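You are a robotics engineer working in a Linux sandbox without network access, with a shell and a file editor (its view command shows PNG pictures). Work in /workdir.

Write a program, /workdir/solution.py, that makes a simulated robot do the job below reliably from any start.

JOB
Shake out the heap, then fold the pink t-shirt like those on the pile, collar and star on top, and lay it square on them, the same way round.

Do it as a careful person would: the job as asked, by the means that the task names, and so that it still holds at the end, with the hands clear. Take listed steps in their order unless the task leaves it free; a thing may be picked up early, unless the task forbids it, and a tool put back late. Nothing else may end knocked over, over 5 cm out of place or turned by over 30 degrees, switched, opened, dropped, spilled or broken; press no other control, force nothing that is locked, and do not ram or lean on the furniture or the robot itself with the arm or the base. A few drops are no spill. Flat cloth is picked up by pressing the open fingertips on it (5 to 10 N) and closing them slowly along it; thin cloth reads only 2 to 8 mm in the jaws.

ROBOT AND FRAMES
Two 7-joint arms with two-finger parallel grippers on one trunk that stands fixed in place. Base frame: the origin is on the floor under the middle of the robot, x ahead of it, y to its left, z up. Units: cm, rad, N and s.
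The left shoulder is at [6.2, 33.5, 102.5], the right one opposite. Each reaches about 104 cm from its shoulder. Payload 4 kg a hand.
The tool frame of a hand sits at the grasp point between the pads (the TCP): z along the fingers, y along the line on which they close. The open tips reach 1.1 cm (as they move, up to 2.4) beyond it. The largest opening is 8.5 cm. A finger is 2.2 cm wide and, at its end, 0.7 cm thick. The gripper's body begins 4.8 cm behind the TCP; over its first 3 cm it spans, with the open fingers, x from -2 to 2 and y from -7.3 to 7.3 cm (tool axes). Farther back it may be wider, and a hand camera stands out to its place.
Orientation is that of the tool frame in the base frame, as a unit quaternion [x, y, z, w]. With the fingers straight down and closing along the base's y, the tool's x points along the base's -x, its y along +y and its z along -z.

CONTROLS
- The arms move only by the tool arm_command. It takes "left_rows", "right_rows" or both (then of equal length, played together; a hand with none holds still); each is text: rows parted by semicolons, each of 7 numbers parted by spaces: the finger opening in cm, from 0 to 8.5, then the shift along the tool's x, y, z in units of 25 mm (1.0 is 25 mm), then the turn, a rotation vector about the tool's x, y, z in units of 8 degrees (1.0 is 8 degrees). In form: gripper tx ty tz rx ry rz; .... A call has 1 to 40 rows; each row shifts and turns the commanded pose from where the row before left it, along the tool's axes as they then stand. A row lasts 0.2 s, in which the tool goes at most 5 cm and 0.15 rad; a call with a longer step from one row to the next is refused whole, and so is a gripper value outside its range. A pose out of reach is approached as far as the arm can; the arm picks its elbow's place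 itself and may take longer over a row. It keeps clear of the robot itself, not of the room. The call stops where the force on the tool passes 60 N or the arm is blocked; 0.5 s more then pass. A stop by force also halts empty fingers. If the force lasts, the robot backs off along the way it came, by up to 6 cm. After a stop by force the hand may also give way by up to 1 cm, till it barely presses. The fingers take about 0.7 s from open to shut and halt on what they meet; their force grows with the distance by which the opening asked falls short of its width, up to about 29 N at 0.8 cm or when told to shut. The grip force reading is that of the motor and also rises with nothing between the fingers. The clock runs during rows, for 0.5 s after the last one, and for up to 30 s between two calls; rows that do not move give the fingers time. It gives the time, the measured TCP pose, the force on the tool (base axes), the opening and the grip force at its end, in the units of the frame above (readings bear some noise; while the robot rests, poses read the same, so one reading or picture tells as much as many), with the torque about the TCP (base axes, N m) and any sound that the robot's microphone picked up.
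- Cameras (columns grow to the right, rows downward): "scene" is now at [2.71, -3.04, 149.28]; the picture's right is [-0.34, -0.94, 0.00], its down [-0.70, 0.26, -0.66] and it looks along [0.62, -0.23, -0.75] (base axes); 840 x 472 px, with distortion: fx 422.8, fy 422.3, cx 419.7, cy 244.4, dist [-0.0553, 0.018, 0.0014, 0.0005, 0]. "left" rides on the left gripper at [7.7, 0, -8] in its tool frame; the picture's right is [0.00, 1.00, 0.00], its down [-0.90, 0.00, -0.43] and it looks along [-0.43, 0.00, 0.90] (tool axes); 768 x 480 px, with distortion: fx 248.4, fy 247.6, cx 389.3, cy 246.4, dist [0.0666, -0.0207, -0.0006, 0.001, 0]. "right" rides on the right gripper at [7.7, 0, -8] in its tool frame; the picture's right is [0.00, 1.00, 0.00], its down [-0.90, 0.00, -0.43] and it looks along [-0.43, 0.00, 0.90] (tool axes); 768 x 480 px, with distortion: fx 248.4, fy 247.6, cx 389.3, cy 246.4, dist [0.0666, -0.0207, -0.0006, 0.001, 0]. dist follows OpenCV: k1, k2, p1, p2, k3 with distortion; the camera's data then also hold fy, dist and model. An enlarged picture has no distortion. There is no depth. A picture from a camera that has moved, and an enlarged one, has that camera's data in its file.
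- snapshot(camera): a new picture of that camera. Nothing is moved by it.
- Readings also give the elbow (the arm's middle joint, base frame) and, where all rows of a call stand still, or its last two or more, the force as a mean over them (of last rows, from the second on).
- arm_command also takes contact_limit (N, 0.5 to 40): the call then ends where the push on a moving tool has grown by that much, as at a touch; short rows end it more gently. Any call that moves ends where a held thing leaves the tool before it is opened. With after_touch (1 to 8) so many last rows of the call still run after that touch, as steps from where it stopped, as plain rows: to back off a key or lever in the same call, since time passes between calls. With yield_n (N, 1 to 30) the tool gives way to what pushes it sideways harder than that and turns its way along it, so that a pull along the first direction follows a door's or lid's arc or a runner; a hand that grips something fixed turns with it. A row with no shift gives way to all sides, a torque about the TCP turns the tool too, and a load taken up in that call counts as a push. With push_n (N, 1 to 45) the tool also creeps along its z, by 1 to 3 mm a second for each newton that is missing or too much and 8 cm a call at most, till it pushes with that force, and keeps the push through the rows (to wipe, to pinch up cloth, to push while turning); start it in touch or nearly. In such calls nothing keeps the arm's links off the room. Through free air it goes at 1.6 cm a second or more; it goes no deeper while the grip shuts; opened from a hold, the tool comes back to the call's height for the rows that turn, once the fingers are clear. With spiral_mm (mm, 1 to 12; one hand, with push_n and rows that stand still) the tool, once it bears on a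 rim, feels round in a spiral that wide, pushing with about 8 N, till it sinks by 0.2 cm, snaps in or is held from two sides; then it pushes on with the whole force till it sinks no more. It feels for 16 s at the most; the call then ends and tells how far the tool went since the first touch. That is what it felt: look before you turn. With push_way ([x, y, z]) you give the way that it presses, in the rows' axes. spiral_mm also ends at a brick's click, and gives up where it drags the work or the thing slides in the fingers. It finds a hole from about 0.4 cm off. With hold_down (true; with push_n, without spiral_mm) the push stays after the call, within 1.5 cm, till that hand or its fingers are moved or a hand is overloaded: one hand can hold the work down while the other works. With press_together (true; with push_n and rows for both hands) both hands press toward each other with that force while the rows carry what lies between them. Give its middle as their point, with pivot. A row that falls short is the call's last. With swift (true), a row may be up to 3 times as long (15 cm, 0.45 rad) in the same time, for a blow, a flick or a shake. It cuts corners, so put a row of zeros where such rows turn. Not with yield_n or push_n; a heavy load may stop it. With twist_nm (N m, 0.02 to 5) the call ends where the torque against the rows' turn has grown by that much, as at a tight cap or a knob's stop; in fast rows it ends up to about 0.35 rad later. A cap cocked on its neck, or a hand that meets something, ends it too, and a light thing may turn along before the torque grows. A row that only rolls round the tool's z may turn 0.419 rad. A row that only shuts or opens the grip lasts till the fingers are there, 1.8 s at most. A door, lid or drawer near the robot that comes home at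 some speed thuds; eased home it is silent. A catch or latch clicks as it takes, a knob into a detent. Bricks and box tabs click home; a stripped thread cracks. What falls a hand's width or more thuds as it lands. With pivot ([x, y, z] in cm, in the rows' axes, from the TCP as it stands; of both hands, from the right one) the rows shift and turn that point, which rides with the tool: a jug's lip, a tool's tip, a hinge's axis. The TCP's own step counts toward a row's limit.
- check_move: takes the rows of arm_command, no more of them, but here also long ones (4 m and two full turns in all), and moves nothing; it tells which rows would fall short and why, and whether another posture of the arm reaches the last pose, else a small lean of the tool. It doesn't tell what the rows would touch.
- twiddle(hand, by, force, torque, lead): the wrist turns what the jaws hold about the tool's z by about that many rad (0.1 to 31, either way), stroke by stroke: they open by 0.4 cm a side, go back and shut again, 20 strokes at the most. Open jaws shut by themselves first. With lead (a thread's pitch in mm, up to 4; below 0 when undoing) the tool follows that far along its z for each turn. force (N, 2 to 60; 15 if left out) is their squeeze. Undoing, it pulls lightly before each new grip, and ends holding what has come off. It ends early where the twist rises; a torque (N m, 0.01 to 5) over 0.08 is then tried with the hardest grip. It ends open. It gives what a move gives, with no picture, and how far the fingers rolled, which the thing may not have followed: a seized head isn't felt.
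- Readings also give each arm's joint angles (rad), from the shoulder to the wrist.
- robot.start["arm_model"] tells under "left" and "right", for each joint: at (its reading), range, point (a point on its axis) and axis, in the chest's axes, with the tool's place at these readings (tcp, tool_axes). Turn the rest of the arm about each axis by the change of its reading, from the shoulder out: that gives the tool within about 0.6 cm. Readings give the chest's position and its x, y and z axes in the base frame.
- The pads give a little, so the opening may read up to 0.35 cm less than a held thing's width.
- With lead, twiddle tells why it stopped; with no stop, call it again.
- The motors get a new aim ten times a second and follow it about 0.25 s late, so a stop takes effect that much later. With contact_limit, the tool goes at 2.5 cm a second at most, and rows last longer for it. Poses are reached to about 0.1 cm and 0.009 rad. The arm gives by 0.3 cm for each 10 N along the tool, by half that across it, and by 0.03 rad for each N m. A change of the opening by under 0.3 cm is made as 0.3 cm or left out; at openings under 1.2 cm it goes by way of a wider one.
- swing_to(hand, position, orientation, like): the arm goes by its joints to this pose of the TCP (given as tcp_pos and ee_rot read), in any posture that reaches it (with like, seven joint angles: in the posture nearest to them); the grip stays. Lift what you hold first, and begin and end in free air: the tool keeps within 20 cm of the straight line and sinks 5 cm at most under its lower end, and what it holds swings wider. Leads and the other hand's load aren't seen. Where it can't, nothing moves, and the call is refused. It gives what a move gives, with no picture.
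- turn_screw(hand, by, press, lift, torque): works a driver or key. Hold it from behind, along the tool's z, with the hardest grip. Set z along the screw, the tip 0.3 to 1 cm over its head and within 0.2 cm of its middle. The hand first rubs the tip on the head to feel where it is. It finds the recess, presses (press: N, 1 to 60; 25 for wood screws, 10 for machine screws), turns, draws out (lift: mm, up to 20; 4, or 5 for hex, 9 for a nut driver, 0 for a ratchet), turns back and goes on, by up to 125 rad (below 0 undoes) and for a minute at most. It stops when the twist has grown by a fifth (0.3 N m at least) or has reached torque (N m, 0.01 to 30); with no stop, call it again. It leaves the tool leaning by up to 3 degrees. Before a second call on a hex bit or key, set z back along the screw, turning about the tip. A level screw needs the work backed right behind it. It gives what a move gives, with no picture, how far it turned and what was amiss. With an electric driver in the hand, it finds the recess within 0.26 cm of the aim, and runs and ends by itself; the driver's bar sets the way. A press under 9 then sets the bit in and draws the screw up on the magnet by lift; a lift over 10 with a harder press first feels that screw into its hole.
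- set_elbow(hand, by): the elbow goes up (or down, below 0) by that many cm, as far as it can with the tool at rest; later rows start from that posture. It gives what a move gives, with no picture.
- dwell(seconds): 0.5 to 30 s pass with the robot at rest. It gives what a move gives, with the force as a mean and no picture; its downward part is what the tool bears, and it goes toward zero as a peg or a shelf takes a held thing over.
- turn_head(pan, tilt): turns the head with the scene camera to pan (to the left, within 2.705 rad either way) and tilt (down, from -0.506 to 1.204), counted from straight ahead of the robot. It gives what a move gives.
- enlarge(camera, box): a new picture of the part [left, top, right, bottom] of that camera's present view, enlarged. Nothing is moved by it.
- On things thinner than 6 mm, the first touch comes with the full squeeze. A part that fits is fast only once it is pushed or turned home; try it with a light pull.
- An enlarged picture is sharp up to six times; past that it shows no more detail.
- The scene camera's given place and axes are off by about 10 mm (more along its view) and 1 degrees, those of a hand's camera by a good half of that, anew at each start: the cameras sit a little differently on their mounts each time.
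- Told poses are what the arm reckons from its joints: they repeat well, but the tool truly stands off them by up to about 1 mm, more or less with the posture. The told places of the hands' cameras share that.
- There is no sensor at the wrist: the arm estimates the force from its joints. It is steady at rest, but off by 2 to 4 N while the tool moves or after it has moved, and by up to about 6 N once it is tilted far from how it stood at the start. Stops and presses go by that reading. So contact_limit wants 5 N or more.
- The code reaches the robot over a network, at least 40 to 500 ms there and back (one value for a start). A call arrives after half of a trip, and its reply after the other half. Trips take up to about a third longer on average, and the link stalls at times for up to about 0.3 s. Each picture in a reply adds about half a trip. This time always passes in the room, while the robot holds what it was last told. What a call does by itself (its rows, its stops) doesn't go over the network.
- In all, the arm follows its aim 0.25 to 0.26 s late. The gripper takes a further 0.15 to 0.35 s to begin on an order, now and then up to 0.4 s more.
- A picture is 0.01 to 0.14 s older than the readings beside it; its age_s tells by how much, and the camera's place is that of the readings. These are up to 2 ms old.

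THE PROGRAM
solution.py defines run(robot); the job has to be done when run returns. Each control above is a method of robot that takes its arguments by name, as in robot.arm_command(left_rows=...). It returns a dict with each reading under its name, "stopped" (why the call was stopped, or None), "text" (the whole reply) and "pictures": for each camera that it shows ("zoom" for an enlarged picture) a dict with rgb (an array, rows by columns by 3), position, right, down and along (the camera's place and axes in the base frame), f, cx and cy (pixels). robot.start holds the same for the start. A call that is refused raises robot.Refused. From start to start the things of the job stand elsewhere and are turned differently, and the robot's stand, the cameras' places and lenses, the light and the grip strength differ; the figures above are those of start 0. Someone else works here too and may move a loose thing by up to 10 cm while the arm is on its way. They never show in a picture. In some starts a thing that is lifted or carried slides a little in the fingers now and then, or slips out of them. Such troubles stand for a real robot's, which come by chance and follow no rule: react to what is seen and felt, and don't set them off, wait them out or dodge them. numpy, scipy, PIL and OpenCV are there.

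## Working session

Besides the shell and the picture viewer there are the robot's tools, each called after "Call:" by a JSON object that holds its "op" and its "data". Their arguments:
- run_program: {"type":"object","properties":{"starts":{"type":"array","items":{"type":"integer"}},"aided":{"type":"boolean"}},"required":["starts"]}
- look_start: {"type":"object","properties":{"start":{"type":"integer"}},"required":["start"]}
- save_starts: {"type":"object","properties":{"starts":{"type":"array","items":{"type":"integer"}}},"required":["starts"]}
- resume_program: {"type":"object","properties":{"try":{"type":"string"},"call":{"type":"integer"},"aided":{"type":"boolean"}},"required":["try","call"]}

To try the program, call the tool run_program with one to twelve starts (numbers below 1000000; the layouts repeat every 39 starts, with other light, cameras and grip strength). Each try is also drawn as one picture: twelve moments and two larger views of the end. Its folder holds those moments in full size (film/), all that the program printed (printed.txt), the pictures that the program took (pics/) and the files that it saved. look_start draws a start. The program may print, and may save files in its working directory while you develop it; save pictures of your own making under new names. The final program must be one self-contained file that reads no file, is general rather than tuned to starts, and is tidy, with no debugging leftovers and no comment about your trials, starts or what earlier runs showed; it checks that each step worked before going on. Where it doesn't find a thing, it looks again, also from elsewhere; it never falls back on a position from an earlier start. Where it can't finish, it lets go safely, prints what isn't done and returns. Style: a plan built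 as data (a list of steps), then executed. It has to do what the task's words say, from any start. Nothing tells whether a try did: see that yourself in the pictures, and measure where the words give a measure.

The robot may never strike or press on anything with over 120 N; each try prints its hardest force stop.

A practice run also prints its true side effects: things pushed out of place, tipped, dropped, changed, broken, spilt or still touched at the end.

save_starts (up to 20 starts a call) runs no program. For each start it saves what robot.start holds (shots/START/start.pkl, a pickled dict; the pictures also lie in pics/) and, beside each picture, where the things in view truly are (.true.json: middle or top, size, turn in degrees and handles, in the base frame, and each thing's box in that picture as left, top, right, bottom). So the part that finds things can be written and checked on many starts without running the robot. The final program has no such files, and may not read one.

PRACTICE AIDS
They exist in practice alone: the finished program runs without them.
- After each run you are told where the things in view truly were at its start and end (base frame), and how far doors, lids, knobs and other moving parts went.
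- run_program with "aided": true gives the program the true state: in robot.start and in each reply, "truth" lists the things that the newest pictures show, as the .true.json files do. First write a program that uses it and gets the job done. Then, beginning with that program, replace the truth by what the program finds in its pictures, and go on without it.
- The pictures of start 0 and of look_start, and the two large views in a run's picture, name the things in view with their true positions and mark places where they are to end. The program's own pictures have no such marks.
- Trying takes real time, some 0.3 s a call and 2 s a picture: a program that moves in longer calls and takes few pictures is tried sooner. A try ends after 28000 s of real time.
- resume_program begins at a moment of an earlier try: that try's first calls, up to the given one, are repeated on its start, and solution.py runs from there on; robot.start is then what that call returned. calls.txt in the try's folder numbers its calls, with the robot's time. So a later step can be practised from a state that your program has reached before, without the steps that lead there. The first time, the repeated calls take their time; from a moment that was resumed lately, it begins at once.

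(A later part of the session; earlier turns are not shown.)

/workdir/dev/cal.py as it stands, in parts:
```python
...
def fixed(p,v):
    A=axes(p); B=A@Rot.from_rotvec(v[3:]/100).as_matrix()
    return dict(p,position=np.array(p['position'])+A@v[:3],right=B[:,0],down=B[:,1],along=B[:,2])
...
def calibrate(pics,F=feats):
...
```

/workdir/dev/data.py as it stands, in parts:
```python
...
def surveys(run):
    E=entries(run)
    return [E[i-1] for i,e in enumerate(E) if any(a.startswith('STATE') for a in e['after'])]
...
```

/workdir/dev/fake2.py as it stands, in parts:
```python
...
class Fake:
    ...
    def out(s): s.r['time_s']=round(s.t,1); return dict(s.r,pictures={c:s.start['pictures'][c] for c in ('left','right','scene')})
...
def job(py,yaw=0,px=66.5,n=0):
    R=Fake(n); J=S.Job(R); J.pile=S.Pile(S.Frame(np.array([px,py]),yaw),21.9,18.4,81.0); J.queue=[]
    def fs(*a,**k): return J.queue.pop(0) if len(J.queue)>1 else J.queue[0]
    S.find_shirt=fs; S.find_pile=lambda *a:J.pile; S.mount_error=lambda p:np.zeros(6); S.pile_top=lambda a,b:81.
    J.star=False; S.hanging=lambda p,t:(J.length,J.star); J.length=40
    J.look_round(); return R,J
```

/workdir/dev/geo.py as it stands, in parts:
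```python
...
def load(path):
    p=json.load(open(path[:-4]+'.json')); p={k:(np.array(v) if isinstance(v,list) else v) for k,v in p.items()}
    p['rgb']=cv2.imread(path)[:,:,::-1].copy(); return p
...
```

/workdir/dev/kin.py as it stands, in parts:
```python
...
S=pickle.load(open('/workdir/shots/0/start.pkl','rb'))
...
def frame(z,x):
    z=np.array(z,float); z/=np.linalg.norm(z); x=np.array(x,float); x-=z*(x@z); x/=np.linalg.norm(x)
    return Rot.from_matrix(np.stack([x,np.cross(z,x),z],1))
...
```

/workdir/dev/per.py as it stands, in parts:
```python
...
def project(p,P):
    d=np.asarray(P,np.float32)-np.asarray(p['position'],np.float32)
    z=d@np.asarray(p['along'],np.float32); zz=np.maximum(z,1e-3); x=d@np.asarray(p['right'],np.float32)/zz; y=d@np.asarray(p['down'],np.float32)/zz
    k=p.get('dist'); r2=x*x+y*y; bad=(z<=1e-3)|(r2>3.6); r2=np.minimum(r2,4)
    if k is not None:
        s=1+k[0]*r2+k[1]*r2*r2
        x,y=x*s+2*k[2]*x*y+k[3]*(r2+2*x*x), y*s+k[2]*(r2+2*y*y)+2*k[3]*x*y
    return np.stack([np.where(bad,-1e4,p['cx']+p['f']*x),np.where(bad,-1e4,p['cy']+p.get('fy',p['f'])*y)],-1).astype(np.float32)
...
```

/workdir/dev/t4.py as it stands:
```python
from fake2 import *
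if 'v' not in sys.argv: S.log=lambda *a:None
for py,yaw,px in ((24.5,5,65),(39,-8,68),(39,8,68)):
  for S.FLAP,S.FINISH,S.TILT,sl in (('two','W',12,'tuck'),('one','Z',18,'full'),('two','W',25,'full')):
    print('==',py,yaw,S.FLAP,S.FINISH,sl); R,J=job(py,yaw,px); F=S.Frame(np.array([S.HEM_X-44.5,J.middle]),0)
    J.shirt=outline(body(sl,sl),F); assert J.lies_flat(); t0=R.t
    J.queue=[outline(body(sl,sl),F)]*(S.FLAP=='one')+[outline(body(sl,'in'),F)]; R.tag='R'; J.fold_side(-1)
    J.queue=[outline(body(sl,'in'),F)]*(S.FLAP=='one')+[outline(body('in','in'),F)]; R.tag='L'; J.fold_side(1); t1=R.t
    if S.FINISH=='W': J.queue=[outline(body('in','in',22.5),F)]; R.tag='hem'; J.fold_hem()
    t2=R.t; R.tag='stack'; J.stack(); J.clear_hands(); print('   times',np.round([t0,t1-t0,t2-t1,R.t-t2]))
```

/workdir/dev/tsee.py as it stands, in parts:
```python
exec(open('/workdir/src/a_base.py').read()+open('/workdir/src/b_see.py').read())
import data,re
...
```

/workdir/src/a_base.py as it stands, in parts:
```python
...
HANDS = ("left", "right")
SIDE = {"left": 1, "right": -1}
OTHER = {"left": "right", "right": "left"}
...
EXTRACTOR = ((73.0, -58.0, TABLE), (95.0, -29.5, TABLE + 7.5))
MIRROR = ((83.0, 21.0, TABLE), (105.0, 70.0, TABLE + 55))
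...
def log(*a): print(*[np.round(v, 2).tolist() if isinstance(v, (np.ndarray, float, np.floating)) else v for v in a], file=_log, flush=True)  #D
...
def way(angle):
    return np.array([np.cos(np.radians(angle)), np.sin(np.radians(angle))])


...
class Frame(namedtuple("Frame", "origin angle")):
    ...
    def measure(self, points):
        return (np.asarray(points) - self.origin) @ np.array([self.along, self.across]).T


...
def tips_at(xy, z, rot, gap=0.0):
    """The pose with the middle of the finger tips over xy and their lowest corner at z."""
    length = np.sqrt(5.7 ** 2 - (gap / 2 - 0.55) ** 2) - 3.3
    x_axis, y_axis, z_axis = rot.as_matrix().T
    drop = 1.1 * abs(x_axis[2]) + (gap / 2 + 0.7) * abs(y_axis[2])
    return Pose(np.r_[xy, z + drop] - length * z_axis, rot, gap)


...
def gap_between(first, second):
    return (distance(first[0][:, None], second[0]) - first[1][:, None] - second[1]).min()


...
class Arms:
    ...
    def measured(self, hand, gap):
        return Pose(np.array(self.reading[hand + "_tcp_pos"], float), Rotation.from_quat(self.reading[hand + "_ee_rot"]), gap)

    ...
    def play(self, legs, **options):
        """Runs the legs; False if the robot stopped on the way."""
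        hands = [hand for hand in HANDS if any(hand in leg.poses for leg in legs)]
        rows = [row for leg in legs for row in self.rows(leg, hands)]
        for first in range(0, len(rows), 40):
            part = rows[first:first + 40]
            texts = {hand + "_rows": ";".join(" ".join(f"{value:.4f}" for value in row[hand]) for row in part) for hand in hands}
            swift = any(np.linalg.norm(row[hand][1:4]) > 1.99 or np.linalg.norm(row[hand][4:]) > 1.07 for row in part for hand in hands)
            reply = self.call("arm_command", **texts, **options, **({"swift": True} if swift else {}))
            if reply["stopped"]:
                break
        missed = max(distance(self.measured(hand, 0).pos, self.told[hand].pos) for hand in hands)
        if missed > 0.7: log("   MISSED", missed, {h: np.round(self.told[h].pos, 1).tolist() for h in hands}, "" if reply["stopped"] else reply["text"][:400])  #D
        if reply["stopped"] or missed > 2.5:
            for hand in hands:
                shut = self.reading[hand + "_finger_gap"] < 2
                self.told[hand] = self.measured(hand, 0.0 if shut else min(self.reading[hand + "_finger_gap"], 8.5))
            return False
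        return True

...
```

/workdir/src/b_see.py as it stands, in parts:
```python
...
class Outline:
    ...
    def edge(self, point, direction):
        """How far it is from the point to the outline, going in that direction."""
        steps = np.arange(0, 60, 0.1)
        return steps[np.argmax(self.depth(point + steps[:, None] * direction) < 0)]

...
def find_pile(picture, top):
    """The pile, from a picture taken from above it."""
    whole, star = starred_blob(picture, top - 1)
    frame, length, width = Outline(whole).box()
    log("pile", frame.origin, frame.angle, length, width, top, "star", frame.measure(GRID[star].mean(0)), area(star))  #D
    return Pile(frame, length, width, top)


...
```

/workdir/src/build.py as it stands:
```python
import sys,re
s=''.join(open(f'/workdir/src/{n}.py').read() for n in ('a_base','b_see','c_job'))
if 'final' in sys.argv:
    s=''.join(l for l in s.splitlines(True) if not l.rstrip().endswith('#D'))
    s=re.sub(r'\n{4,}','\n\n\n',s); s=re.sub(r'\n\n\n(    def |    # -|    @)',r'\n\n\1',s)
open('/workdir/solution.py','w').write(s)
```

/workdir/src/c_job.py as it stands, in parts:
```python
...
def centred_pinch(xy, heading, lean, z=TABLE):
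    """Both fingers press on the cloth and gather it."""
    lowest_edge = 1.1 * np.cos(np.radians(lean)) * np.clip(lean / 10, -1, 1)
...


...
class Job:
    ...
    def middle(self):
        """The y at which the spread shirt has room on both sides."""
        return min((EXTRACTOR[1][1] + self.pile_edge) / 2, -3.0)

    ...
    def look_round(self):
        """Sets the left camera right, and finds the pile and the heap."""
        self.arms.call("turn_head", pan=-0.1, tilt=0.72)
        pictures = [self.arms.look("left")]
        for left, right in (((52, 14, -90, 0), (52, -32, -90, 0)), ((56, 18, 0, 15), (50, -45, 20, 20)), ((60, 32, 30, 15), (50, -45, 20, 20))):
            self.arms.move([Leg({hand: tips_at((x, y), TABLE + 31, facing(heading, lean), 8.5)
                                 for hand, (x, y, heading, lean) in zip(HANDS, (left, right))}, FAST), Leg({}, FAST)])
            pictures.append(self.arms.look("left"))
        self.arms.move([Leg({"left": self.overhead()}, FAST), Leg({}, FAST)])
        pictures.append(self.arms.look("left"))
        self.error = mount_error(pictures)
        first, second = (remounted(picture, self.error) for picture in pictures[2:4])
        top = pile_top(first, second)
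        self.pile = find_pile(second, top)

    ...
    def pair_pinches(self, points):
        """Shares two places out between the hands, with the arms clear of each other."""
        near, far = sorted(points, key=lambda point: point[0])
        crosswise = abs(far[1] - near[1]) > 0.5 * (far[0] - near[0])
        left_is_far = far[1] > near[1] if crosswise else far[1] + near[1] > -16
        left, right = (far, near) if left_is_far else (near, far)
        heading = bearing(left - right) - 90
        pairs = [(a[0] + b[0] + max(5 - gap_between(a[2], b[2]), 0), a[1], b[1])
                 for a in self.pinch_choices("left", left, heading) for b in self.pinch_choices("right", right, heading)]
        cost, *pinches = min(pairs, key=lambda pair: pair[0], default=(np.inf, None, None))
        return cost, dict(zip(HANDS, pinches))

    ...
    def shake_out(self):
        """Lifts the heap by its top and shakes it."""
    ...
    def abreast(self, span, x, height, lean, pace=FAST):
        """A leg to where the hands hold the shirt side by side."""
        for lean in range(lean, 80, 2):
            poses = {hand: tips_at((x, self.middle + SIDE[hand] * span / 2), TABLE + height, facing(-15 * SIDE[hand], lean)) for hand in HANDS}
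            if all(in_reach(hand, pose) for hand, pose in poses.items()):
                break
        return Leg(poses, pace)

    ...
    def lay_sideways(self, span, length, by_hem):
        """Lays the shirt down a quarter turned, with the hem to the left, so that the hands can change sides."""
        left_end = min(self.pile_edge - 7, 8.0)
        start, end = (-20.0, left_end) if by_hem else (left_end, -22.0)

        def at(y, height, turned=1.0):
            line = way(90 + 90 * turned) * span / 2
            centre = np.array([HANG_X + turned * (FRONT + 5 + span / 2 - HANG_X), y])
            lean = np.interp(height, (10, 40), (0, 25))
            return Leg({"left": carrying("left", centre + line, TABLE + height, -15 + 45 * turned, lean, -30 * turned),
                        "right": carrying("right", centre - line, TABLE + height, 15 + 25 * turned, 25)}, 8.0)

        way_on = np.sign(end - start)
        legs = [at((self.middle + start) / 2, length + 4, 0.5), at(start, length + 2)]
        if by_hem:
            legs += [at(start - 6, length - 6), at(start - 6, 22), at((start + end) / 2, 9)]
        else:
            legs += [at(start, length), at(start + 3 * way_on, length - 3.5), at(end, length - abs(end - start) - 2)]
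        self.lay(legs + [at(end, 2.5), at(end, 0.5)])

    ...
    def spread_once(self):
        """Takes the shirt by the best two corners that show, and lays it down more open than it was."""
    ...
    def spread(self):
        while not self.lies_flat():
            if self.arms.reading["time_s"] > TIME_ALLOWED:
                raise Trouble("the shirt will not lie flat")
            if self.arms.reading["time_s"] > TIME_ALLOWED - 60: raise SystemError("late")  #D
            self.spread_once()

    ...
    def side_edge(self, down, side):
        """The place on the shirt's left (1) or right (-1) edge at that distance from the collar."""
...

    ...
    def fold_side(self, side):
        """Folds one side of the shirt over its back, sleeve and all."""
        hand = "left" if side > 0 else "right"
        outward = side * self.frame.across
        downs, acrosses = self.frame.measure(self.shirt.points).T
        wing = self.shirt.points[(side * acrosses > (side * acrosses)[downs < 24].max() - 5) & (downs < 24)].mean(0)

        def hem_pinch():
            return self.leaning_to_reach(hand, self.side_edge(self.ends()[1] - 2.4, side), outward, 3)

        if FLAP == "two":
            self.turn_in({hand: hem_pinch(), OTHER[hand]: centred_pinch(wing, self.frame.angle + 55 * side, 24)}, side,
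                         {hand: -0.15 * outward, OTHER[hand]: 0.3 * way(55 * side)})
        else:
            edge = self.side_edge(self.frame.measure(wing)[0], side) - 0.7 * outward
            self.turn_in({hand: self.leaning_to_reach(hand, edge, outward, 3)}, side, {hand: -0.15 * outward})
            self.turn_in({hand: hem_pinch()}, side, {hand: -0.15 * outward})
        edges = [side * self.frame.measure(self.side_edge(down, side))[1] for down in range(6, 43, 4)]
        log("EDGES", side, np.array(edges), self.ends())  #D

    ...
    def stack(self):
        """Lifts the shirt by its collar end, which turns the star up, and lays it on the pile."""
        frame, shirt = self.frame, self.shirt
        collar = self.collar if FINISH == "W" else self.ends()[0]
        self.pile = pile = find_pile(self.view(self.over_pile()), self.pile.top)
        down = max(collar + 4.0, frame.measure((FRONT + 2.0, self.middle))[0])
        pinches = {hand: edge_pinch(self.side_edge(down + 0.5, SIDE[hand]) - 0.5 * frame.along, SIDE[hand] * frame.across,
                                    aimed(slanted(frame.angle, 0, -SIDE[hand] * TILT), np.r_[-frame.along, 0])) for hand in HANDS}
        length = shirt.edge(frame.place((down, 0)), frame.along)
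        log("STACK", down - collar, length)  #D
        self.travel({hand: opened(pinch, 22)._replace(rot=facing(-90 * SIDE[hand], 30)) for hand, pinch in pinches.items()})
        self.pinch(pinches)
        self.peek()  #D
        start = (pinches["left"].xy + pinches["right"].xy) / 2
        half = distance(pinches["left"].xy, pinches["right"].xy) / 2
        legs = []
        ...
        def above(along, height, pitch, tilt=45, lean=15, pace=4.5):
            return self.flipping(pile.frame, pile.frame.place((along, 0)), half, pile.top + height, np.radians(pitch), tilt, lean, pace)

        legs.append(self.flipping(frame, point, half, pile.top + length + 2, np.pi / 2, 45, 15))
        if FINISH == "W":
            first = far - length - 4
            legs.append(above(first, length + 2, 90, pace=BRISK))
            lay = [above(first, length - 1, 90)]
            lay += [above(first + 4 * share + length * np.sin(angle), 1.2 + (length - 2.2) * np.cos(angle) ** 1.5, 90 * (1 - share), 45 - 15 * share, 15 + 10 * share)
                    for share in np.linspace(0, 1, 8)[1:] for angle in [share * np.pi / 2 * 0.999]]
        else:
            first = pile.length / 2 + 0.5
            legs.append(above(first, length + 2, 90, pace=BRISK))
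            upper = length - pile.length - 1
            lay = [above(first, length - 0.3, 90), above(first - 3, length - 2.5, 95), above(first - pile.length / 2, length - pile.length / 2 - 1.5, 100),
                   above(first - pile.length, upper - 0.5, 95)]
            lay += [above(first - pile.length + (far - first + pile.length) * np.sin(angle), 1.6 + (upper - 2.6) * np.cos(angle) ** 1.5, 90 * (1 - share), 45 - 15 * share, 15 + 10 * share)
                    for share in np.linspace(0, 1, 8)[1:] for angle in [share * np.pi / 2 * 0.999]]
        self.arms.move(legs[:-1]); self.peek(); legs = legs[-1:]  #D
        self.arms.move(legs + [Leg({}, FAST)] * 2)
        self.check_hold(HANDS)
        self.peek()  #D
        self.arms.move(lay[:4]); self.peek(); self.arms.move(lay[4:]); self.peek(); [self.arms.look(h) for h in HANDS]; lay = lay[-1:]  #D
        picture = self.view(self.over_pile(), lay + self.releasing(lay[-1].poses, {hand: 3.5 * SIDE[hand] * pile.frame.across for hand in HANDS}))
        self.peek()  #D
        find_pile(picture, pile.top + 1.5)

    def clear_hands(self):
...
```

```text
   !!! L gap -0.1 14 [89.0, 6.0, 80.0] [61.0, 14.0, 80.0]
   !!! L gap 0.2 0 [89.0, 6.0, 81.0] [61.0, 12.0, 83.0]
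   !!! L wrist 0.05 right 3 [60.0, -12.0, 80.0] [-0.3, 0.9, -0.65, 1.88, -0.44, 0.05, 1.37]
   !!! L wrist 0.05 right 0 [60.0, -12.0, 80.0] [-0.3, 0.9, -0.65, 1.88, -0.44, 0.05, 1.37]
   !!! hem gap 3.3 13 [89.0, -0.0, 80.0] [89.0, -15.0, 80.0]
   times [ 7. 22. 15. 22.]
== 39 -8 two W tuck
   !!! R gap 0.8 13 [59.0, -20.0, 80.0] [89.0, -16.0, 80.0]
   !!! R gap 1.3 0 [59.0, -19.0, 82.0] [89.0, -16.0, 81.0]
   !!! R wrist -0.04 left 2 [58.0, -2.0, 80.0] [0.13, 0.87, -0.48, 1.8, -0.03, -0.04, 0.65]
   !!! R wrist -0.04 left 0 [58.0, -2.0, 80.0] [0.13, 0.87, -0.48, 1.8, -0.03, -0.04, 0.65]
   !!! L wrist -0.03 right 2 [59.0, -4.0, 80.0] [-0.06, 0.88, -0.58, 1.86, -0.37, -0.03, 1.12]
   !!! L wrist -0.03 right 0 [59.0, -4.0, 80.0] [-0.06, 0.88, -0.58, 1.86, -0.37, -0.03, 1.12]
   !!! hem gap 2.9 13 [89.0, 4.0, 80.0] [89.0, -10.0, 80.0]
   !!! stack room -0.2 left 6 [76.0, 46.0, 85.0] [-0.6, 1.17, -0.48, 0.8, -0.21, 1.14, 0.54]
   !!! stack room -0.6 left 8 [77.0, 50.0, 86.0] [-0.61, 1.21, -0.47, 0.64, -0.2, 1.27, 0.54]
   times [ 7. 20. 15. 24.]
== 39 -8 one Z full
   !!! stack q7 3.02 right 9 [52.0, -12.0, 80.0] [0.04, 0.76, -0.31, 1.72, -0.16, 0.6, 3.02]
   !!! stack q7 2.99 right 0 [53.0, -11.0, 83.0] [0.02, 0.72, -0.33, 1.71, -0.2, 0.65, 2.99]
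   !!! stack room -0.3 left 10 [76.0, 46.0, 87.0] [-0.48, 1.14, -0.06, 0.72, -0.62, 1.32, 0.78]
   !!! stack room -0.6 left 8 [77.0, 50.0, 87.0] [-0.5, 1.17, -0.03, 0.65, -0.62, 1.34, 0.67]
   times [ 7. 41.  0. 25.]
== 39 -8 two W full
   !!! R gap -3.2 13 [61.0, -24.0, 80.0] [89.0, -16.0, 80.0]
   !!! R gap -2.8 0 [61.0, -23.0, 83.0] [89.0, -16.0, 81.0]
   !!! R wrist 0.01 left 4 [60.0, 2.0, 80.0] [-0.02, 0.89, -0.55, 1.79, -0.06, 0.01, 0.78]
   !!! R wrist 0.01 left 0 [60.0, 2.0, 80.0] [-0.02, 0.89, -0.55, 1.79, -0.06, 0.01, 0.78]
   !!! L gap -0.1 14 [89.0, 11.0, 80.0] [61.0, 19.0, 80.0]
   !!! L gap 0.6 0 [89.0, 10.0, 81.0] [60.0, 17.0, 83.0]
   !!! L wrist 0.02 right 3 [60.0, -8.0, 80.0] [-0.18, 0.9, -0.62, 1.85, -0.36, 0.02, 1.2]
   !!! L wrist 0.02 right 0 [60.0, -8.0, 80.0] [-0.18, 0.9, -0.62, 1.85, -0.36, 0.02, 1.2]
   !!! hem gap 2.9 13 [89.0, 4.0, 80.0] [89.0, -10.0, 80.0]
   !!! stack room -0.2 left 6 [76.0, 46.0, 85.0] [-0.6, 1.16, -0.47, 0.8, -0.23, 1.14, 0.54]
   !!! stack room -0.6 left 8 [77.0, 50.0, 86.0] [-0.61, 1.21, -0.46, 0.64, -0.22, 1.27, 0.54]
   times [ 7. 22. 15. 23.]
== 39 8 two W tuck
   !!! R gap 0.8 13 [59.0, -20.0, 80.0] [89.0, -16.0, 80.0]
   !!! R gap 1.3 0 [59.0, -19.0, 82.0] [89.0, -16.0, 81.0]
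   !!! R wrist -0.04 left 2 [58.0, -2.0, 80.0] [0.13, 0.87, -0.48, 1.8, -0.03, -0.04, 0.65]
   !!! R wrist -0.04 left 0 [58.0, -2.0, 80.0] [0.13, 0.87, -0.48, 1.8, -0.03, -0.04, 0.65]
   !!! L wrist -0.03 right 2 [59.0, -4.0, 80.0] [-0.06, 0.88, -0.58, 1.86, -0.37, -0.03, 1.12]
   !!! L wrist -0.03 right 0 [59.0, -4.0, 80.0] [-0.06, 0.88, -0.58, 1.86, -0.37, -0.03, 1.12]
   !!! hem gap 2.9 13 [89.0, 4.0, 80.0] [89.0, -10.0, 80.0]
   times [ 7. 20. 15. 24.]
== 39 8 one Z full
   !!! stack q7 3.02 right 9 [52.0, -12.0, 80.0] [0.04, 0.76, -0.31, 1.72, -0.16, 0.6, 3.02]
   !!! stack q7 2.99 right 0 [53.0, -11.0, 83.0] [0.02, 0.72, -0.33, 1.71, -0.2, 0.65, 2.99]
   !!! stack wrist 0.07 right 7 [79.0, 32.0, 124.0] [0.55, 1.04, -0.45, 0.58, -1.04, 0.07, 1.43]
   !!! stack wrist 0.14 right 0 [79.0, 32.0, 122.0] [0.58, 1.03, -0.29, 0.58, -1.05, 0.14, 1.31]
   times [ 7. 41.  0. 26.]
== 39 8 two W full
   !!! R gap -3.2 13 [61.0, -24.0, 80.0] [89.0, -16.0, 80.0]
   !!! R gap -2.8 0 [61.0, -23.0, 83.0] [89.0, -16.0, 81.0]
   !!! R wrist 0.01 left 4 [60.0, 2.0, 80.0] [-0.02, 0.89, -0.55, 1.79, -0.06, 0.01, 0.78]
   !!! R wrist 0.01 left 0 [60.0, 2.0, 80.0] [-0.02, 0.89, -0.55, 1.79, -0.06, 0.01, 0.78]
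   !!! L gap -0.1 14 [89.0, 11.0, 80.0] [61.0, 19.0, 80.0]
   !!! L gap 0.6 0 [89.0, 10.0, 81.0] [60.0, 17.0, 83.0]
   !!! L wrist 0.02 right 3 [60.0, -8.0, 80.0] [-0.18, 0.9, -0.62, 1.85, -0.36, 0.02, 1.2]
   !!! L wrist 0.02 right 0 [60.0, -8.0, 80.0] [-0.18, 0.9, -0.62, 1.85, -0.36, 0.02, 1.2]
   !!! hem gap 2.9 13 [89.0, 4.0, 80.0] [89.0, -10.0, 80.0]
   times [ 7. 22. 15. 23.]
```

```bash
cd /workdir/dev; python -c "
from cal import *
run='/workdir/runs/005_start7'; S=surveys(run)
pics=[load(run+f'/pics/{n}_left.png') for n in ('000','003','007')]+[load(S[-1]['file'])]
v=calibrate(pics)[0]; P=[fixed(p,v) for p in pics]
ims=[]
for p in P[2:]:
    im=p['rgb'][...,::-1].copy()
    for x,c in ((83,(255,0,0)),(87,(0,160,0)),(91,(0,0,255))):
        for z in range(77,125,3):
            for y in (23,):
                u=project(p,[x,y,z]); cv2.circle(im,tuple(int(a) for a in u),2,c,-1)
    ims.append(im)
cv2.imwrite('/workdir/view/a.png',np.hstack(ims))"
```

```text
(no output)
```

View /workdir/view/a.png

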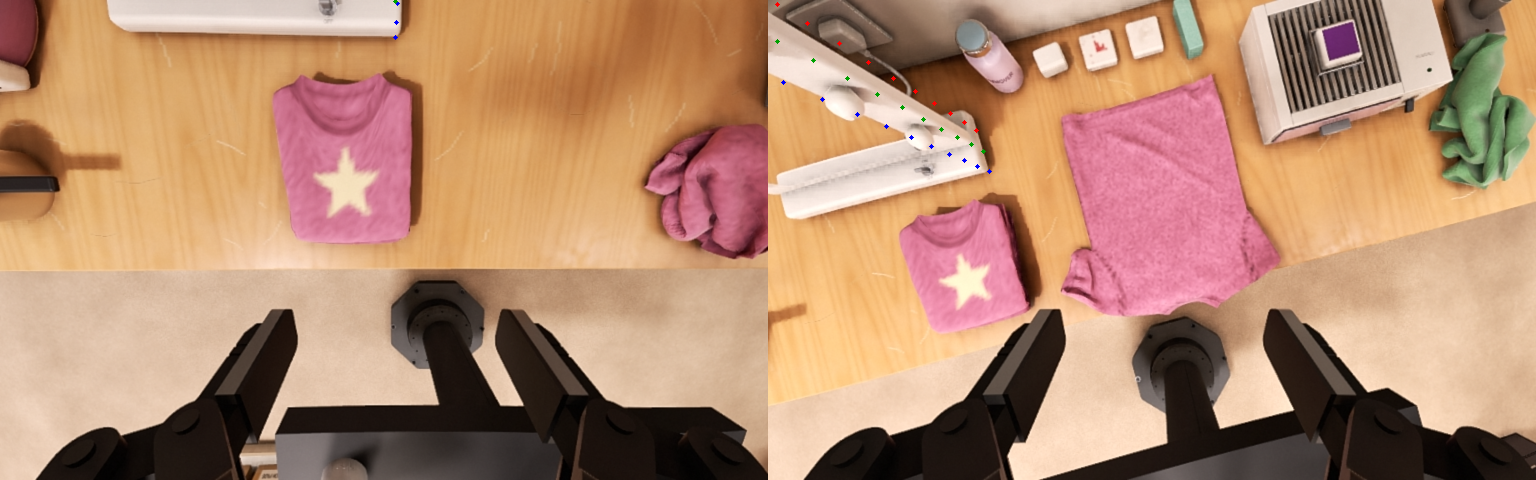

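```bash
cd /workdir/src; python - <<'E'
s=open('c_job.py').read()
s=s.replace("return min((EXTRACTOR[1][1] + self.pile_edge) / 2, -3.0)","return np.clip((EXTRACTOR[1][1] + self.pile_edge) / 2, EXTRACTOR[1][1] + 23, EXTRACTOR[1][1] + 26.5)")
s=s.replace('''centred_pinch(wing, self.frame.angle + 55 * side, 24)}, side,
                         {hand: -0.15 * outward, OTHER[hand]: 0.3 * way(55 * side)})''','''centred_pinch(wing, self.frame.angle + 88 * side, 40)}, side,
                         {hand: -0.15 * outward, OTHER[hand]: 0 * outward})''')
s=s.replace('''            edge = self.side_edge(self.frame.measure(wing)[0], side) - 0.7 * outward
''','''            edge = self.side_edge(self.frame.measure(wing)[0], side) - 0.7 * outward
            edge[1] = min(edge[1], self.pile_edge - 2)
''')
s=s.replace("np.r_[-frame.along, 0])) for hand in HANDS}","np.r_[way(frame.angle - 170 * SIDE[hand]), 0])) for hand in HANDS}")
s=s.replace("45 - 15 * share, 15 + 10 * share","45 - 12 * share, 20 + 22 * share")
open('c_job.py','w').write(s)
E
python build.py; cd ../dev; python t4.py; cat > t5.py <<'E'
from fake2 import *
import cal
real_find=S.find_shirt; L=[]; S.log=lambda *a:L.append(a)
for k in range(12):
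    run=f'/workdir/runs/005_start{k}'; py=[36.7,32.2,27.5,29.8,32.6,39,24.6,29.9,35.8,35.7,37.8,27.3][k]
    for e in data.surveys(run):
      for star in (False,True):
        R,J=job(py); o=real_find(data.load(e['file']),J.pile); J.shirt=o; J.queue=[o]; J.star=star; R.tag=f"{k}:{e['call']}"; L.clear(); t=R.t
        R.boxes.append(((55,py-9.5,77),(78,py+9.5,81.2)))
        J.spread_once(); kind=[a for a in L if a[0] in('HEM','TOP','PAIR','SINGLE')]
        print(R.tag,star,[(a[0],*np.round(a[1:],1).tolist()) for a in kind],round(R.t-t))
        if kind[-1][0] in('PAIR','SINGLE'): break
R,J=job(30); J.queue=[real_find(data.load('/workdir/runs/005_start7/pics/008_right.png'),J.pile,4)]; R.tag='heap'; t=R.t; J.shake_out(); print(R.t-t)
E
python t5.py
```

```text
== 24.5 5 two W tuck
   !!! hem gap 3.0 13 [89.0, 1.0, 80.0] [89.0, -14.0, 80.0]
   !!! hem q7 2.89 right 10 [54.0, -15.0, 86.0] [-0.52, 0.9, -0.9, 1.72, 0.1, 0.65, 2.89]
   !!! stack wrist -0.0 left 4 [71.0, 33.0, 85.0] [-0.76, 0.99, -0.82, 1.77, -0.7, -0.0, 0.83]
   !!! stack wrist -0.0 left 0 [71.0, 33.0, 85.0] [-0.76, 0.99, -0.82, 1.77, -0.7, -0.0, 0.83]
   times [ 7. 20. 15. 22.]
== 24.5 5 one Z full
   !!! stack q7 3.02 right 9 [52.0, -16.0, 80.0] [0.02, 0.74, -0.22, 1.75, -0.28, 0.62, 3.02]
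   !!! stack q7 3.02 right 2 [53.0, -15.0, 90.0] [-0.16, 0.61, -0.42, 1.7, -0.27, 0.79, 3.02]
   !!! stack wrist 0.07 left 12 [71.0, 33.0, 85.0] [-0.71, 0.94, -0.74, 1.77, -1.47, 0.07, 1.56]
   !!! stack wrist 0.07 left 0 [71.0, 33.0, 85.0] [-0.71, 0.94, -0.74, 1.77, -1.47, 0.07, 1.56]
   times [ 7. 40.  0. 24.]
== 24.5 5 two W full
   !!! hem gap 3.0 13 [89.0, 1.0, 80.0] [89.0, -14.0, 80.0]
   !!! stack wrist -0.0 left 4 [71.0, 33.0, 85.0] [-0.76, 0.99, -0.82, 1.77, -0.72, -0.0, 0.86]
   !!! stack wrist -0.0 left 0 [71.0, 33.0, 85.0] [-0.76, 0.99, -0.82, 1.77, -0.72, -0.0, 0.86]
   times [ 7. 22. 15. 22.]
== 39 -8 two W tuck
   !!! hem gap 2.9 13 [89.0, 4.0, 80.0] [89.0, -10.0, 80.0]
   times [ 7. 20. 15. 23.]
== 39 -8 one Z full
   !!! stack q7 3.02 right 9 [52.0, -12.0, 80.0] [0.14, 0.74, -0.14, 1.73, -0.36, 0.63, 3.02]
   !!! stack q7 3.02 right 2 [53.0, -11.0, 90.0] [-0.02, 0.6, -0.31, 1.68, -0.35, 0.78, 3.02]
   times [ 7. 41.  0. 25.]
== 39 -8 two W full
   !!! hem gap 2.9 13 [89.0, 4.0, 80.0] [89.0, -10.0, 80.0]
   times [ 7. 22. 15. 23.]
== 39 8 two W tuck
   !!! hem gap 2.9 13 [89.0, 4.0, 80.0] [89.0, -10.0, 80.0]
   times [ 7. 20. 15. 24.]
== 39 8 one Z full
   !!! stack q7 3.02 right 9 [52.0, -12.0, 80.0] [0.14, 0.74, -0.14, 1.73, -0.36, 0.63, 3.02]
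   !!! stack q7 3.02 right 2 [53.0, -11.0, 90.0] [-0.02, 0.6, -0.31, 1.68, -0.35, 0.78, 3.02]
   !!! stack wrist 0.08 right 7 [79.0, 32.0, 124.0] [0.56, 1.03, -0.41, 0.58, -1.15, 0.08, 1.5]
   !!! stack wrist 0.16 right 0 [79.0, 32.0, 122.0] [0.59, 1.02, -0.24, 0.59, -1.14, 0.16, 1.35]
   times [ 7. 41.  0. 25.]
== 39 8 two W full
   !!! hem gap 2.9 13 [89.0, 4.0, 80.0] [89.0, -10.0, 80.0]
   times [ 7. 22. 15. 23.]
   !!! 0:38 room -2.4 left 4 [89.0, 23.0, 119.0] [0.12, 0.75, 0.17, 0.65, -0.37, 0.89, 0.32]
0:38 False [('PAIR', 39.8)] 16
   !!! 0:59 room -2.4 left 4 [89.0, 24.0, 119.0] [0.1, 0.75, 0.16, 0.65, -0.37, 0.89, 0.34]
0:59 False [('PAIR', 42.2)] 16
   !!! 0:73 room -2.4 left 4 [89.0, 24.0, 119.0] [0.07, 0.75, 0.09, 0.65, -0.3, 0.89, 0.31]
0:73 False [('PAIR', 43.5)] 16
   !!! 1:38 room 0.1 right 14 [88.0, -23.0, 80.0] [0.06, 1.25, 0.15, 0.58, -0.5, 0.94, 0.88]
1:38 False [('TOP', 0.4, 0.7)] 15
   !!! 1:38 room -0.2 left 4 [89.0, 14.0, 119.0] [0.26, 0.76, 0.13, 0.67, -0.19, 0.8, 0.12]
1:38 True [('TOP', 0.4, 0.7)] 15
1:52 False [('HEM', 0.4, 0.7)] 16
   !!! 1:52 wrist 0.13 left 15 [54.0, 9.0, 80.0] [-0.08, 0.78, -0.49, 1.94, -0.33, 0.13, -0.42]
1:52 True [('HEM', 0.4, 0.7)] 16
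1:66 False [('HEM', 0.5, 1.3)] 16
   !!! 1:66 wrist 0.13 left 15 [54.0, 9.0, 80.0] [-0.08, 0.78, -0.49, 1.94, -0.33, 0.13, -0.42]
1:66 True [('HEM', 0.5, 1.3)] 16
   !!! 2:25 room 0.1 left 4 [89.0, 13.0, 119.0] [0.27, 0.77, 0.16, 0.64, -0.21, 0.82, 0.12]
2:25 False [('PAIR', 27.1)] 16
   !!! 2:46 room -2.4 left 4 [89.0, 21.0, 119.0] [0.15, 0.75, 0.17, 0.63, -0.33, 0.89, 0.27]
2:46 False [('PAIR', 44.6)] 15
   !!! 2:60 room 0.1 right 14 [88.0, -23.0, 80.0] [0.06, 1.25, 0.12, 0.58, -0.46, 0.94, 0.87]
2:60 False [('TOP', 1.0, 0.3)] 15
2:60 True [('TOP', 1.0, 0.3)] 15
   !!! 3:38 room -2.4 left 4 [89.0, 16.0, 119.0] [0.22, 0.78, 0.17, 0.58, -0.25, 0.9, 0.17]
3:38 False [('PAIR', 30.3)] 16
   !!! 3:59 room -2.4 left 4 [89.0, 21.0, 119.0] [0.15, 0.76, 0.17, 0.63, -0.33, 0.89, 0.27]
3:59 False [('PAIR', 39.3)] 15
   !!! 3:80 room -2.4 left 4 [89.0, 19.0, 119.0] [0.18, 0.76, 0.17, 0.62, -0.31, 0.89, 0.23]
3:80 False [('PAIR', 36.3)] 15
   !!! 4:38 room 0.1 right 14 [88.0, -23.0, 80.0] [0.06, 1.25, 0.12, 0.58, -0.47, 0.94, 0.87]
4:38 False [('TOP', 1.0, 0.9)] 16
   !!! 4:38 room -0.4 left 4 [89.0, 14.0, 119.0] [0.25, 0.76, 0.12, 0.67, -0.18, 0.8, 0.12]
4:38 True [('TOP', 1.0, 0.9)] 16
   !!! 4:52 room -2.4 left 4 [89.0, 22.0, 119.0] [0.13, 0.75, 0.18, 0.64, -0.36, 0.89, 0.3]
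4:52 False [('PAIR', 39.3)] 16
   !!! 5:38 gap -2.8 5 [90.0, 14.0, 89.0] [54.0, 15.0, 89.0]
   !!! 5:38 gap -2.9 1 [90.0, 14.0, 91.0] [54.0, 15.0, 92.0]
   !!! 5:38 room -2.4 left 4 [89.0, 22.0, 119.0] [0.12, 0.75, 0.12, 0.64, -0.3, 0.89, 0.27]
5:38 False [('PAIR', 37.3)] 16
   !!! 5:59 room -2.4 left 4 [89.0, 24.0, 119.0] [0.1, 0.75, 0.17, 0.65, -0.38, 0.89, 0.34]
5:59 False [('PAIR', 41.8)] 16
   !!! 5:73 room -2.4 left 4 [89.0, 24.0, 119.0] [0.08, 0.75, 0.12, 0.65, -0.34, 0.89, 0.32]
5:73 False [('PAIR', 42.0)] 16
   !!! 6:38 room -2.4 left 4 [89.0, 20.0, 119.0] [0.16, 0.76, 0.17, 0.63, -0.33, 0.89, 0.26]
6:38 False [('PAIR', 41.8)] 16
   !!! 6:52 room -2.4 left 4 [89.0, 19.0, 119.0] [0.17, 0.76, 0.14, 0.62, -0.28, 0.89, 0.22]
6:52 False [('PAIR', 39.4)] 16
6:66 False [('HEM', 0.9, 1.4)] 16
   !!! 6:66 wrist 0.13 left 14 [54.0, 8.0, 80.0] [-0.06, 0.78, -0.48, 1.93, -0.35, 0.13, -0.41]
6:66 True [('HEM', 0.9, 1.4)] 16
   !!! 7:38 room 0.1 right 14 [88.0, -23.0, 80.0] [0.08, 1.25, 0.2, 0.58, -0.55, 0.95, 0.9]
7:38 False [('TOP', 0.5, 0.6)] 16
   !!! 7:38 room 0.9 left 4 [89.0, 13.0, 119.0] [0.29, 0.77, 0.19, 0.65, -0.23, 0.81, 0.12]
7:38 True [('TOP', 0.5, 0.6)] 16
7:52 False [('HEM', 0.4, 0.5)] 16
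   !!! 7:52 wrist 0.13 left 15 [54.0, 9.0, 80.0] [-0.08, 0.78, -0.48, 1.94, -0.35, 0.13, -0.4]
7:52 True [('HEM', 0.4, 0.5)] 16
7:66 False [('HEM', 0.5, 1.4)] 16
   !!! 7:66 wrist 0.13 left 15 [54.0, 9.0, 80.0] [-0.08, 0.78, -0.49, 1.94, -0.33, 0.13, -0.42]
7:66 True [('HEM', 0.5, 1.4)] 16
   !!! 8:38 room -2.4 left 4 [89.0, 24.0, 119.0] [0.1, 0.75, 0.17, 0.65, -0.38, 0.89, 0.34]
8:38 False [('PAIR', 45.5)] 15
8:52 False [('HEM', 0.5, 1.4)] 16
   !!! 8:52 wrist 0.13 left 15 [54.0, 9.0, 80.0] [-0.08, 0.78, -0.49, 1.94, -0.33, 0.13, -0.43]
8:52 True [('HEM', 0.5, 1.4)] 16
8:66 False [('HEM', 0.5, 1.3)] 16
   !!! 8:66 wrist 0.13 left 15 [54.0, 9.0, 80.0] [-0.08, 0.78, -0.49, 1.94, -0.32, 0.13, -0.43]
8:66 True [('HEM', 0.5, 1.3)] 16
   !!! 9:38 room 0.1 right 14 [88.0, -23.0, 80.0] [0.08, 1.25, 0.2, 0.58, -0.56, 0.95, 0.9]
9:38 False [('TOP', 0.7, 0.7)] 16
   !!! 9:38 room -0.9 left 4 [89.0, 14.0, 119.0] [0.25, 0.79, 0.18, 0.58, -0.24, 0.89, 0.14]
9:38 True [('TOP', 0.7, 0.7)] 15
9:52 False [('HEM', 0.3, 1.3)] 16
   !!! 9:52 wrist 0.13 left 15 [54.0, 9.0, 80.0] [-0.08, 0.78, -0.49, 1.94, -0.33, 0.13, -0.42]
9:52 True [('HEM', 0.3, 1.3)] 16
9:66 False [('HEM', 0.5, 1.1)] 16
   !!! 9:66 wrist 0.13 left 15 [54.0, 9.0, 80.0] [-0.08, 0.78, -0.49, 1.94, -0.34, 0.13, -0.42]
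9:66 True [('HEM', 0.5, 1.1)] 16
10:25 False [('SINGLE',)] 12
10:46 False [('HEM', 0.6, 0.5)] 16
   !!! 10:46 wrist 0.13 left 15 [54.0, 9.0, 80.0] [-0.08, 0.78, -0.49, 1.94, -0.34, 0.13, -0.41]
10:46 True [('HEM', 0.6, 0.5)] 16
   !!! 10:60 room 0.1 right 14 [88.0, -23.0, 80.0] [0.06, 1.25, 0.15, 0.58, -0.49, 0.94, 0.88]
10:60 False [('TOP', 0.3, 0.4)] 15
   !!! 10:60 room -0.9 left 4 [89.0, 14.0, 119.0] [0.25, 0.79, 0.18, 0.58, -0.24, 0.89, 0.14]
10:60 True [('TOP', 0.3, 0.4)] 15
   !!! 11:25 room 0.2 left 4 [89.0, 13.0, 119.0] [0.27, 0.77, 0.16, 0.64, -0.21, 0.82, 0.12]
11:25 False [('PAIR', 27.1)] 16
   !!! 11:46 room 0.1 right 14 [88.0, -23.0, 80.0] [0.06, 1.25, 0.14, 0.58, -0.49, 0.94, 0.88]
11:46 False [('TOP', 0.5, 0.2)] 15
11:46 True [('TOP', 0.5, 0.2)] 15
   !!! 11:60 room -2.4 left 4 [89.0, 21.0, 119.0] [0.14, 0.76, 0.12, 0.63, -0.28, 0.89, 0.25]
11:60 False [('PAIR', 41.6)] 16
   !!! 11:74 room -2.4 left 4 [89.0, 19.0, 119.0] [0.16, 0.76, 0.12, 0.62, -0.25, 0.89, 0.22]
11:74 False [('PAIR', 38.8)] 16
12.8
```

```bash
cd /workdir/src; python - <<'E'
s=open('c_job.py').read()
s=s.replace('''        for lean in range(lean, 80, 2):
            poses = {hand: tips_at((x, self.middle + SIDE[hand] * span / 2)''','''        middle = min(self.middle, MIRROR[0][1] - 10 - span / 2)
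        for lean in range(lean, 80, 2):
            poses = {hand: tips_at((x, middle + SIDE[hand] * span / 2)''')
s=s.replace("else (left_end, -22.0)","else (left_end, -20.0)").replace("lean, -30 * turned)","lean, -17 * turned)")
s=s.replace("20 + 22 * share","20 + 15 * share").replace("170 * SIDE[hand]","165 * SIDE[hand]")
s=s.replace("max(5 - gap_between(a[2], b[2]), 0)","max(8 - gap_between(a[2], b[2]), 0) ** 2 / 6")
s=s.replace("(60, 32, 30, 15)","(56, 34, 15, 15)")
s=s.replace('''TIME_ALLOWED - 60: raise''','''TIME_ALLOWED - 100: raise''')
s=s.replace('''        find_pile(picture, pile.top + 1.5)
''','''        try: find_pile(picture, pile.top + 1.5)  #D
        except Trouble: log("NO STAR ON PILE")  #D
''')
open('c_job.py','w').write(s)
s=open('a_base.py').read()
s=s.replace('''        if reply["stopped"] or missed''','''        twist = max((self.measured(h, 0).rot.inv() * self.told[h].rot).magnitude() for h in hands)  #D
        if twist > 0.05: log("   TWIST", twist)  #D
        if reply["stopped"] or missed''')
open('a_base.py','w').write(s)
E
python build.py; cd ../dev; python t4.py | cut -c1-150; python t5.py | grep '!!!' | cut -c1-150
cat > t6.py <<'E'
from fake2 import *
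import importlib
importlib.reload(S)
run='/workdir/runs/005_start7'
seq=[data.load(run+f'/pics/{n}_left.png') for n in ('000','003','007')]
Sv=[data.load(e['file']) for e in data.surveys(run)]
class F(Fake):
    def snapshot(s,camera):
        r=s.out()
        if camera=='left': r['pictures']['left']=s.pics.pop(0) if len(s.pics)>1 else s.pics[0]
        return r
R=F(7); R.pics=seq+[data.load(run+'/pics/003_left.png'),Sv[2]]+[Sv[0]]*8+[Sv[1]]*3+[Sv[2]]
S.pile_top=lambda a,b:81.; S.HEM_X=90.; fp=S.find_pile; S.find_pile=lambda p,t:fp(seq[2],t)
S.run(R)
E
python t6.py | grep -v "^#\|  P " | cut -c1-170
```

```text
== 24.5 5 two W tuck
   !!! hem gap 3.0 13 [89.0, 1.0, 80.0] [89.0, -14.0, 80.0]
   !!! hem q7 2.89 right 10 [54.0, -15.0, 86.0] [-0.52, 0.9, -0.9, 1.72, 0.1, 0.65, 2.89]
   times [ 7. 20. 15. 22.]
== 24.5 5 one Z full
   !!! stack q7 3.02 right 9 [52.0, -16.0, 80.0] [0.07, 0.73, -0.13, 1.75, -0.37, 0.64, 3.02]
   !!! stack q7 3.02 right 2 [53.0, -15.0, 90.0] [-0.16, 0.61, -0.42, 1.7, -0.27, 0.79, 3.02]
   times [ 7. 40.  0. 24.]
== 24.5 5 two W full
   !!! hem gap 3.0 13 [89.0, 1.0, 80.0] [89.0, -14.0, 80.0]
   times [ 7. 22. 15. 22.]
== 39 -8 two W tuck
   !!! hem gap 3.0 13 [89.0, 4.0, 80.0] [89.0, -10.0, 80.0]
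   times [ 7. 20. 15. 23.]
== 39 -8 one Z full
   !!! stack q7 2.96 right 9 [52.0, -12.0, 80.0] [0.16, 0.74, -0.12, 1.73, -0.39, 0.64, 2.96]
   !!! stack q7 3.02 right 2 [53.0, -11.0, 90.0] [-0.02, 0.6, -0.31, 1.68, -0.35, 0.79, 3.02]
   times [ 7. 41.  0. 25.]
== 39 -8 two W full
   !!! hem gap 3.0 13 [89.0, 4.0, 80.0] [89.0, -10.0, 80.0]
   times [ 7. 22. 15. 23.]
== 39 8 two W tuck
   !!! hem gap 3.0 13 [89.0, 4.0, 80.0] [89.0, -10.0, 80.0]
   times [ 7. 20. 15. 24.]
== 39 8 one Z full
   !!! stack q7 2.96 right 9 [52.0, -12.0, 80.0] [0.16, 0.74, -0.12, 1.73, -0.39, 0.64, 2.96]
   !!! stack q7 3.02 right 2 [53.0, -11.0, 90.0] [-0.02, 0.6, -0.31, 1.68, -0.35, 0.79, 3.02]
   !!! stack wrist 0.08 right 7 [79.0, 32.0, 124.0] [0.56, 1.03, -0.41, 0.58, -1.15, 0.08, 1.5]
   !!! stack wrist 0.16 right 0 [79.0, 32.0, 122.0] [0.59, 1.02, -0.24, 0.59, -1.14, 0.16, 1.35]
   times [ 7. 41.  0. 26.]
== 39 8 two W full
   !!! hem gap 3.0 13 [89.0, 4.0, 80.0] [89.0, -10.0, 80.0]
   times [ 7. 22. 15. 23.]
   !!! 1:52 gap 2.8 6 [54.0, -25.0, 116.0] [83.0, -27.0, 116.0]
   !!! 1:66 gap 2.4 6 [54.0, -25.0, 116.0] [83.0, -27.0, 116.0]
   !!! 5:38 room 0.3 left 4 [91.0, 14.0, 89.0] [0.34, 1.16, 0.27, 0.57, -0.06, 0.85, -0.32]
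   !!! 5:38 room 0.3 left 0 [91.0, 14.0, 83.0] [0.35, 1.22, 0.27, 0.66, -0.06, 0.7, -0.34]
   !!! 6:66 gap 2.3 6 [54.0, -25.0, 116.0] [83.0, -27.0, 116.0]
   !!! 7:52 gap 2.8 6 [54.0, -25.0, 116.0] [83.0, -27.0, 116.0]
   !!! 7:66 gap 2.4 6 [54.0, -25.0, 116.0] [83.0, -27.0, 116.0]
   !!! 8:52 gap 2.4 6 [54.0, -25.0, 116.0] [83.0, -27.0, 116.0]
   !!! 8:66 gap 2.4 6 [54.0, -25.0, 116.0] [83.0, -27.0, 116.0]
   !!! 9:52 gap 2.7 6 [54.0, -25.0, 116.0] [83.0, -27.0, 116.0]
   !!! 9:66 gap 2.4 6 [54.0, -25.0, 116.0] [83.0, -27.0, 116.0]
   !!! 10:46 gap 2.8 6 [54.0, -25.0, 116.0] [83.0, -27.0, 116.0]
VARIANT two W 12
STEP find the pile 0.0
mount [-0.21, -0.1, 0.75, 0.2, 0.38, 0.08] 916 826
pile [65.92, 29.9] 1.21 22.1 18.7 81.0 star [-2.53, 0.2] 38.62
STEP shake out the heap 6.6
PINCH {'right': ([63.0, -8.2], [0.0, 0.0, -1.0], 20)}
HANG 55.5 False
SURVEY 910.69 [49.0, -34.5] [81.5, 14.0]
STEP shake it by a corner 19.8
PINCH {'right': ([53.5, 13.1], [-0.04, 0.17, -0.98], 104)}
HANG 55.5 False
SURVEY 910.69 [49.0, -34.5] [81.5, 14.0]
STEP spread the shirt face down 32.5
FLAT? 1.9 [68.19, -23.72] -70.07 top 3.86 sleeves -19.24 15.22 covered -5.32 star True
TOP 0.42 0.62
PINCH {'left': ([55.2, 11.6], [0.11, 0.13, -0.98], 50), 'right': ([78.4, -9.7], [0.23, 0.25, -0.94], 48)}
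SPAN 33.99
HANG 47.25 False
SURVEY 910.69 [49.0, -34.5] [81.5, 14.0]
FLAT? 1.9 [68.19, -23.72] -70.07 top 3.86 sleeves -19.24 15.22 covered -5.32 star True
TOP 0.42 0.62
PINCH {'left': ([55.2, 11.6], [0.11, 0.13, -0.98], 50), 'right': ([78.4, -9.7], [0.23, 0.25, -0.94], 48)}
SPAN 33.99
HANG 47.25 False
SURVEY 910.69 [49.0, -34.5] [81.5, 14.0]
FLAT? 1.9 [68.19, -23.72] -70.07 top 3.86 sleeves -19.24 15.22 covered -5.32 star True
TOP 0.42 0.62
PINCH {'left': ([55.2, 11.6], [0.11, 0.13, -0.98], 50), 'right': ([78.4, -9.7], [0.23, 0.25, -0.94], 48)}
SPAN 33.99
HANG 47.25 False
SURVEY 936.0 [50.75, -28.75] [82.5, 13.25]
FLAT? 0.41 [80.25, -4.0] 4.11 top 13.41 sleeves -22.77 19.2 covered -8.3 star False
HEM 0.41 0.51
PINCH {'left': ([78.5, 9.2], [0.34, -0.02, -0.94], -4), 'right': ([80.5, -17.3], [0.33, 0.07, -0.94], 12)}
SPAN 28.99
HANG 51.25 False
SURVEY 936.0 [50.75, -28.75] [82.5, 13.25]
FLAT? 0.41 [80.25, -4.0] 4.11 top 13.41 sleeves -22.77 19.2 covered -8.3 star False
HEM 0.41 0.51
PINCH {'left': ([78.5, 9.2], [0.34, -0.02, -0.94], -4), 'right': ([80.5, -17.3], [0.33, 0.07, -0.94], 12)}
SPAN 28.99
HANG 51.25 False
SURVEY 1370.5 [46.0, -26.75] [89.5, 15.75]
FLAT? 0.39 [88.87, -7.96] 0.01 top 1.62 sleeves -18.79 23.71 covered 3.17 star False
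STEP fold the right side in 112.2
PINCH {'right': ([86.3, -21.2], [0.34, 0.05, -0.94], -1), 'left': ([57.2, -24.3], [0.02, -0.64, -0.77], -88)}
   !!!  room -0.2 right 7 [86.0, -23.0, 80.0] [-0.01, 1.25, -0.5, 0.64, 0.55, 0.98, -0.33]
TURN {'right': np.float64(3.8500000000000014), 'left': np.float64(6.998684550489084)}
SURVEY 1370.5 [46.0, -26.75] [89.5, 15.75]
EDGES -1 [16.8, 18.5, 17.1, 15.7, 15.2, 15.5, 15.5, 15.7, 15.7, 15.5] (np.float64(0.29999999999999716), np.float64(44.3))
STEP fold the left side in 122.2
PINCH {'left': ([86.3, 5.1], [0.44, -0.05, -0.9], 1), 'right': ([57.9, 13.4], [0.02, 0.64, -0.77], 88)}
TURN {'left': np.float64(3.7499999999999982), 'right': np.float64(11.967311075787528)}
SURVEY 1370.5 [46.0, -26.75] [89.5, 15.75]
EDGES 1 [16.8, 21.0, 23.1, 20.4, 15.9, 15.9, 15.6, 15.6, 15.6, 15.3] (np.float64(0.29999999999999716), np.float64(44.3))
STEP fold the hem to the collar 133.0
PINCH {'left': ([86.3, 5.1], [0.44, -0.09, -0.89], 3), 'right': ([86.3, -21.2], [0.34, 0.1, -0.94], -2)}
   !!!  room -0.6 right 7 [86.0, -23.0, 80.0] [-0.05, 1.26, -0.59, 0.65, 0.58, 0.97, -0.32]
SURVEY 1370.5 [46.0, -26.75] [89.5, 15.75]
BUNDLE [68.26, -7.92] 0.81 41.3 31.8
STEP lay it on the pile 147.8
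pile [65.92, 29.9] 1.21 22.1 18.7 81.0 star [-2.53, 0.2] 38.62
STACK 7.33 36.7
PINCH {'left': ([52.0, 8.8], [0.0, -0.21, -0.98], -166), 'right': ([52.0, -24.7], [-0.0, 0.21, -0.98], 166)}
   !!!  wrist 0.11 right 7 [70.0, 12.0, 85.0] [0.41, 0.94, -0.27, 1.36, 0.21, 0.11, -0.83]
   !!!  wrist 0.1 right 8 [70.0, 9.0, 86.0] [0.32, 0.9, -0.33, 1.43, 0.23, 0.1, -0.79]
pile [65.73, 29.68] 1.17 21.3 17.9 82.5 star [-2.42, 0.17] 35.62
STEP take the hands away 170.8
```

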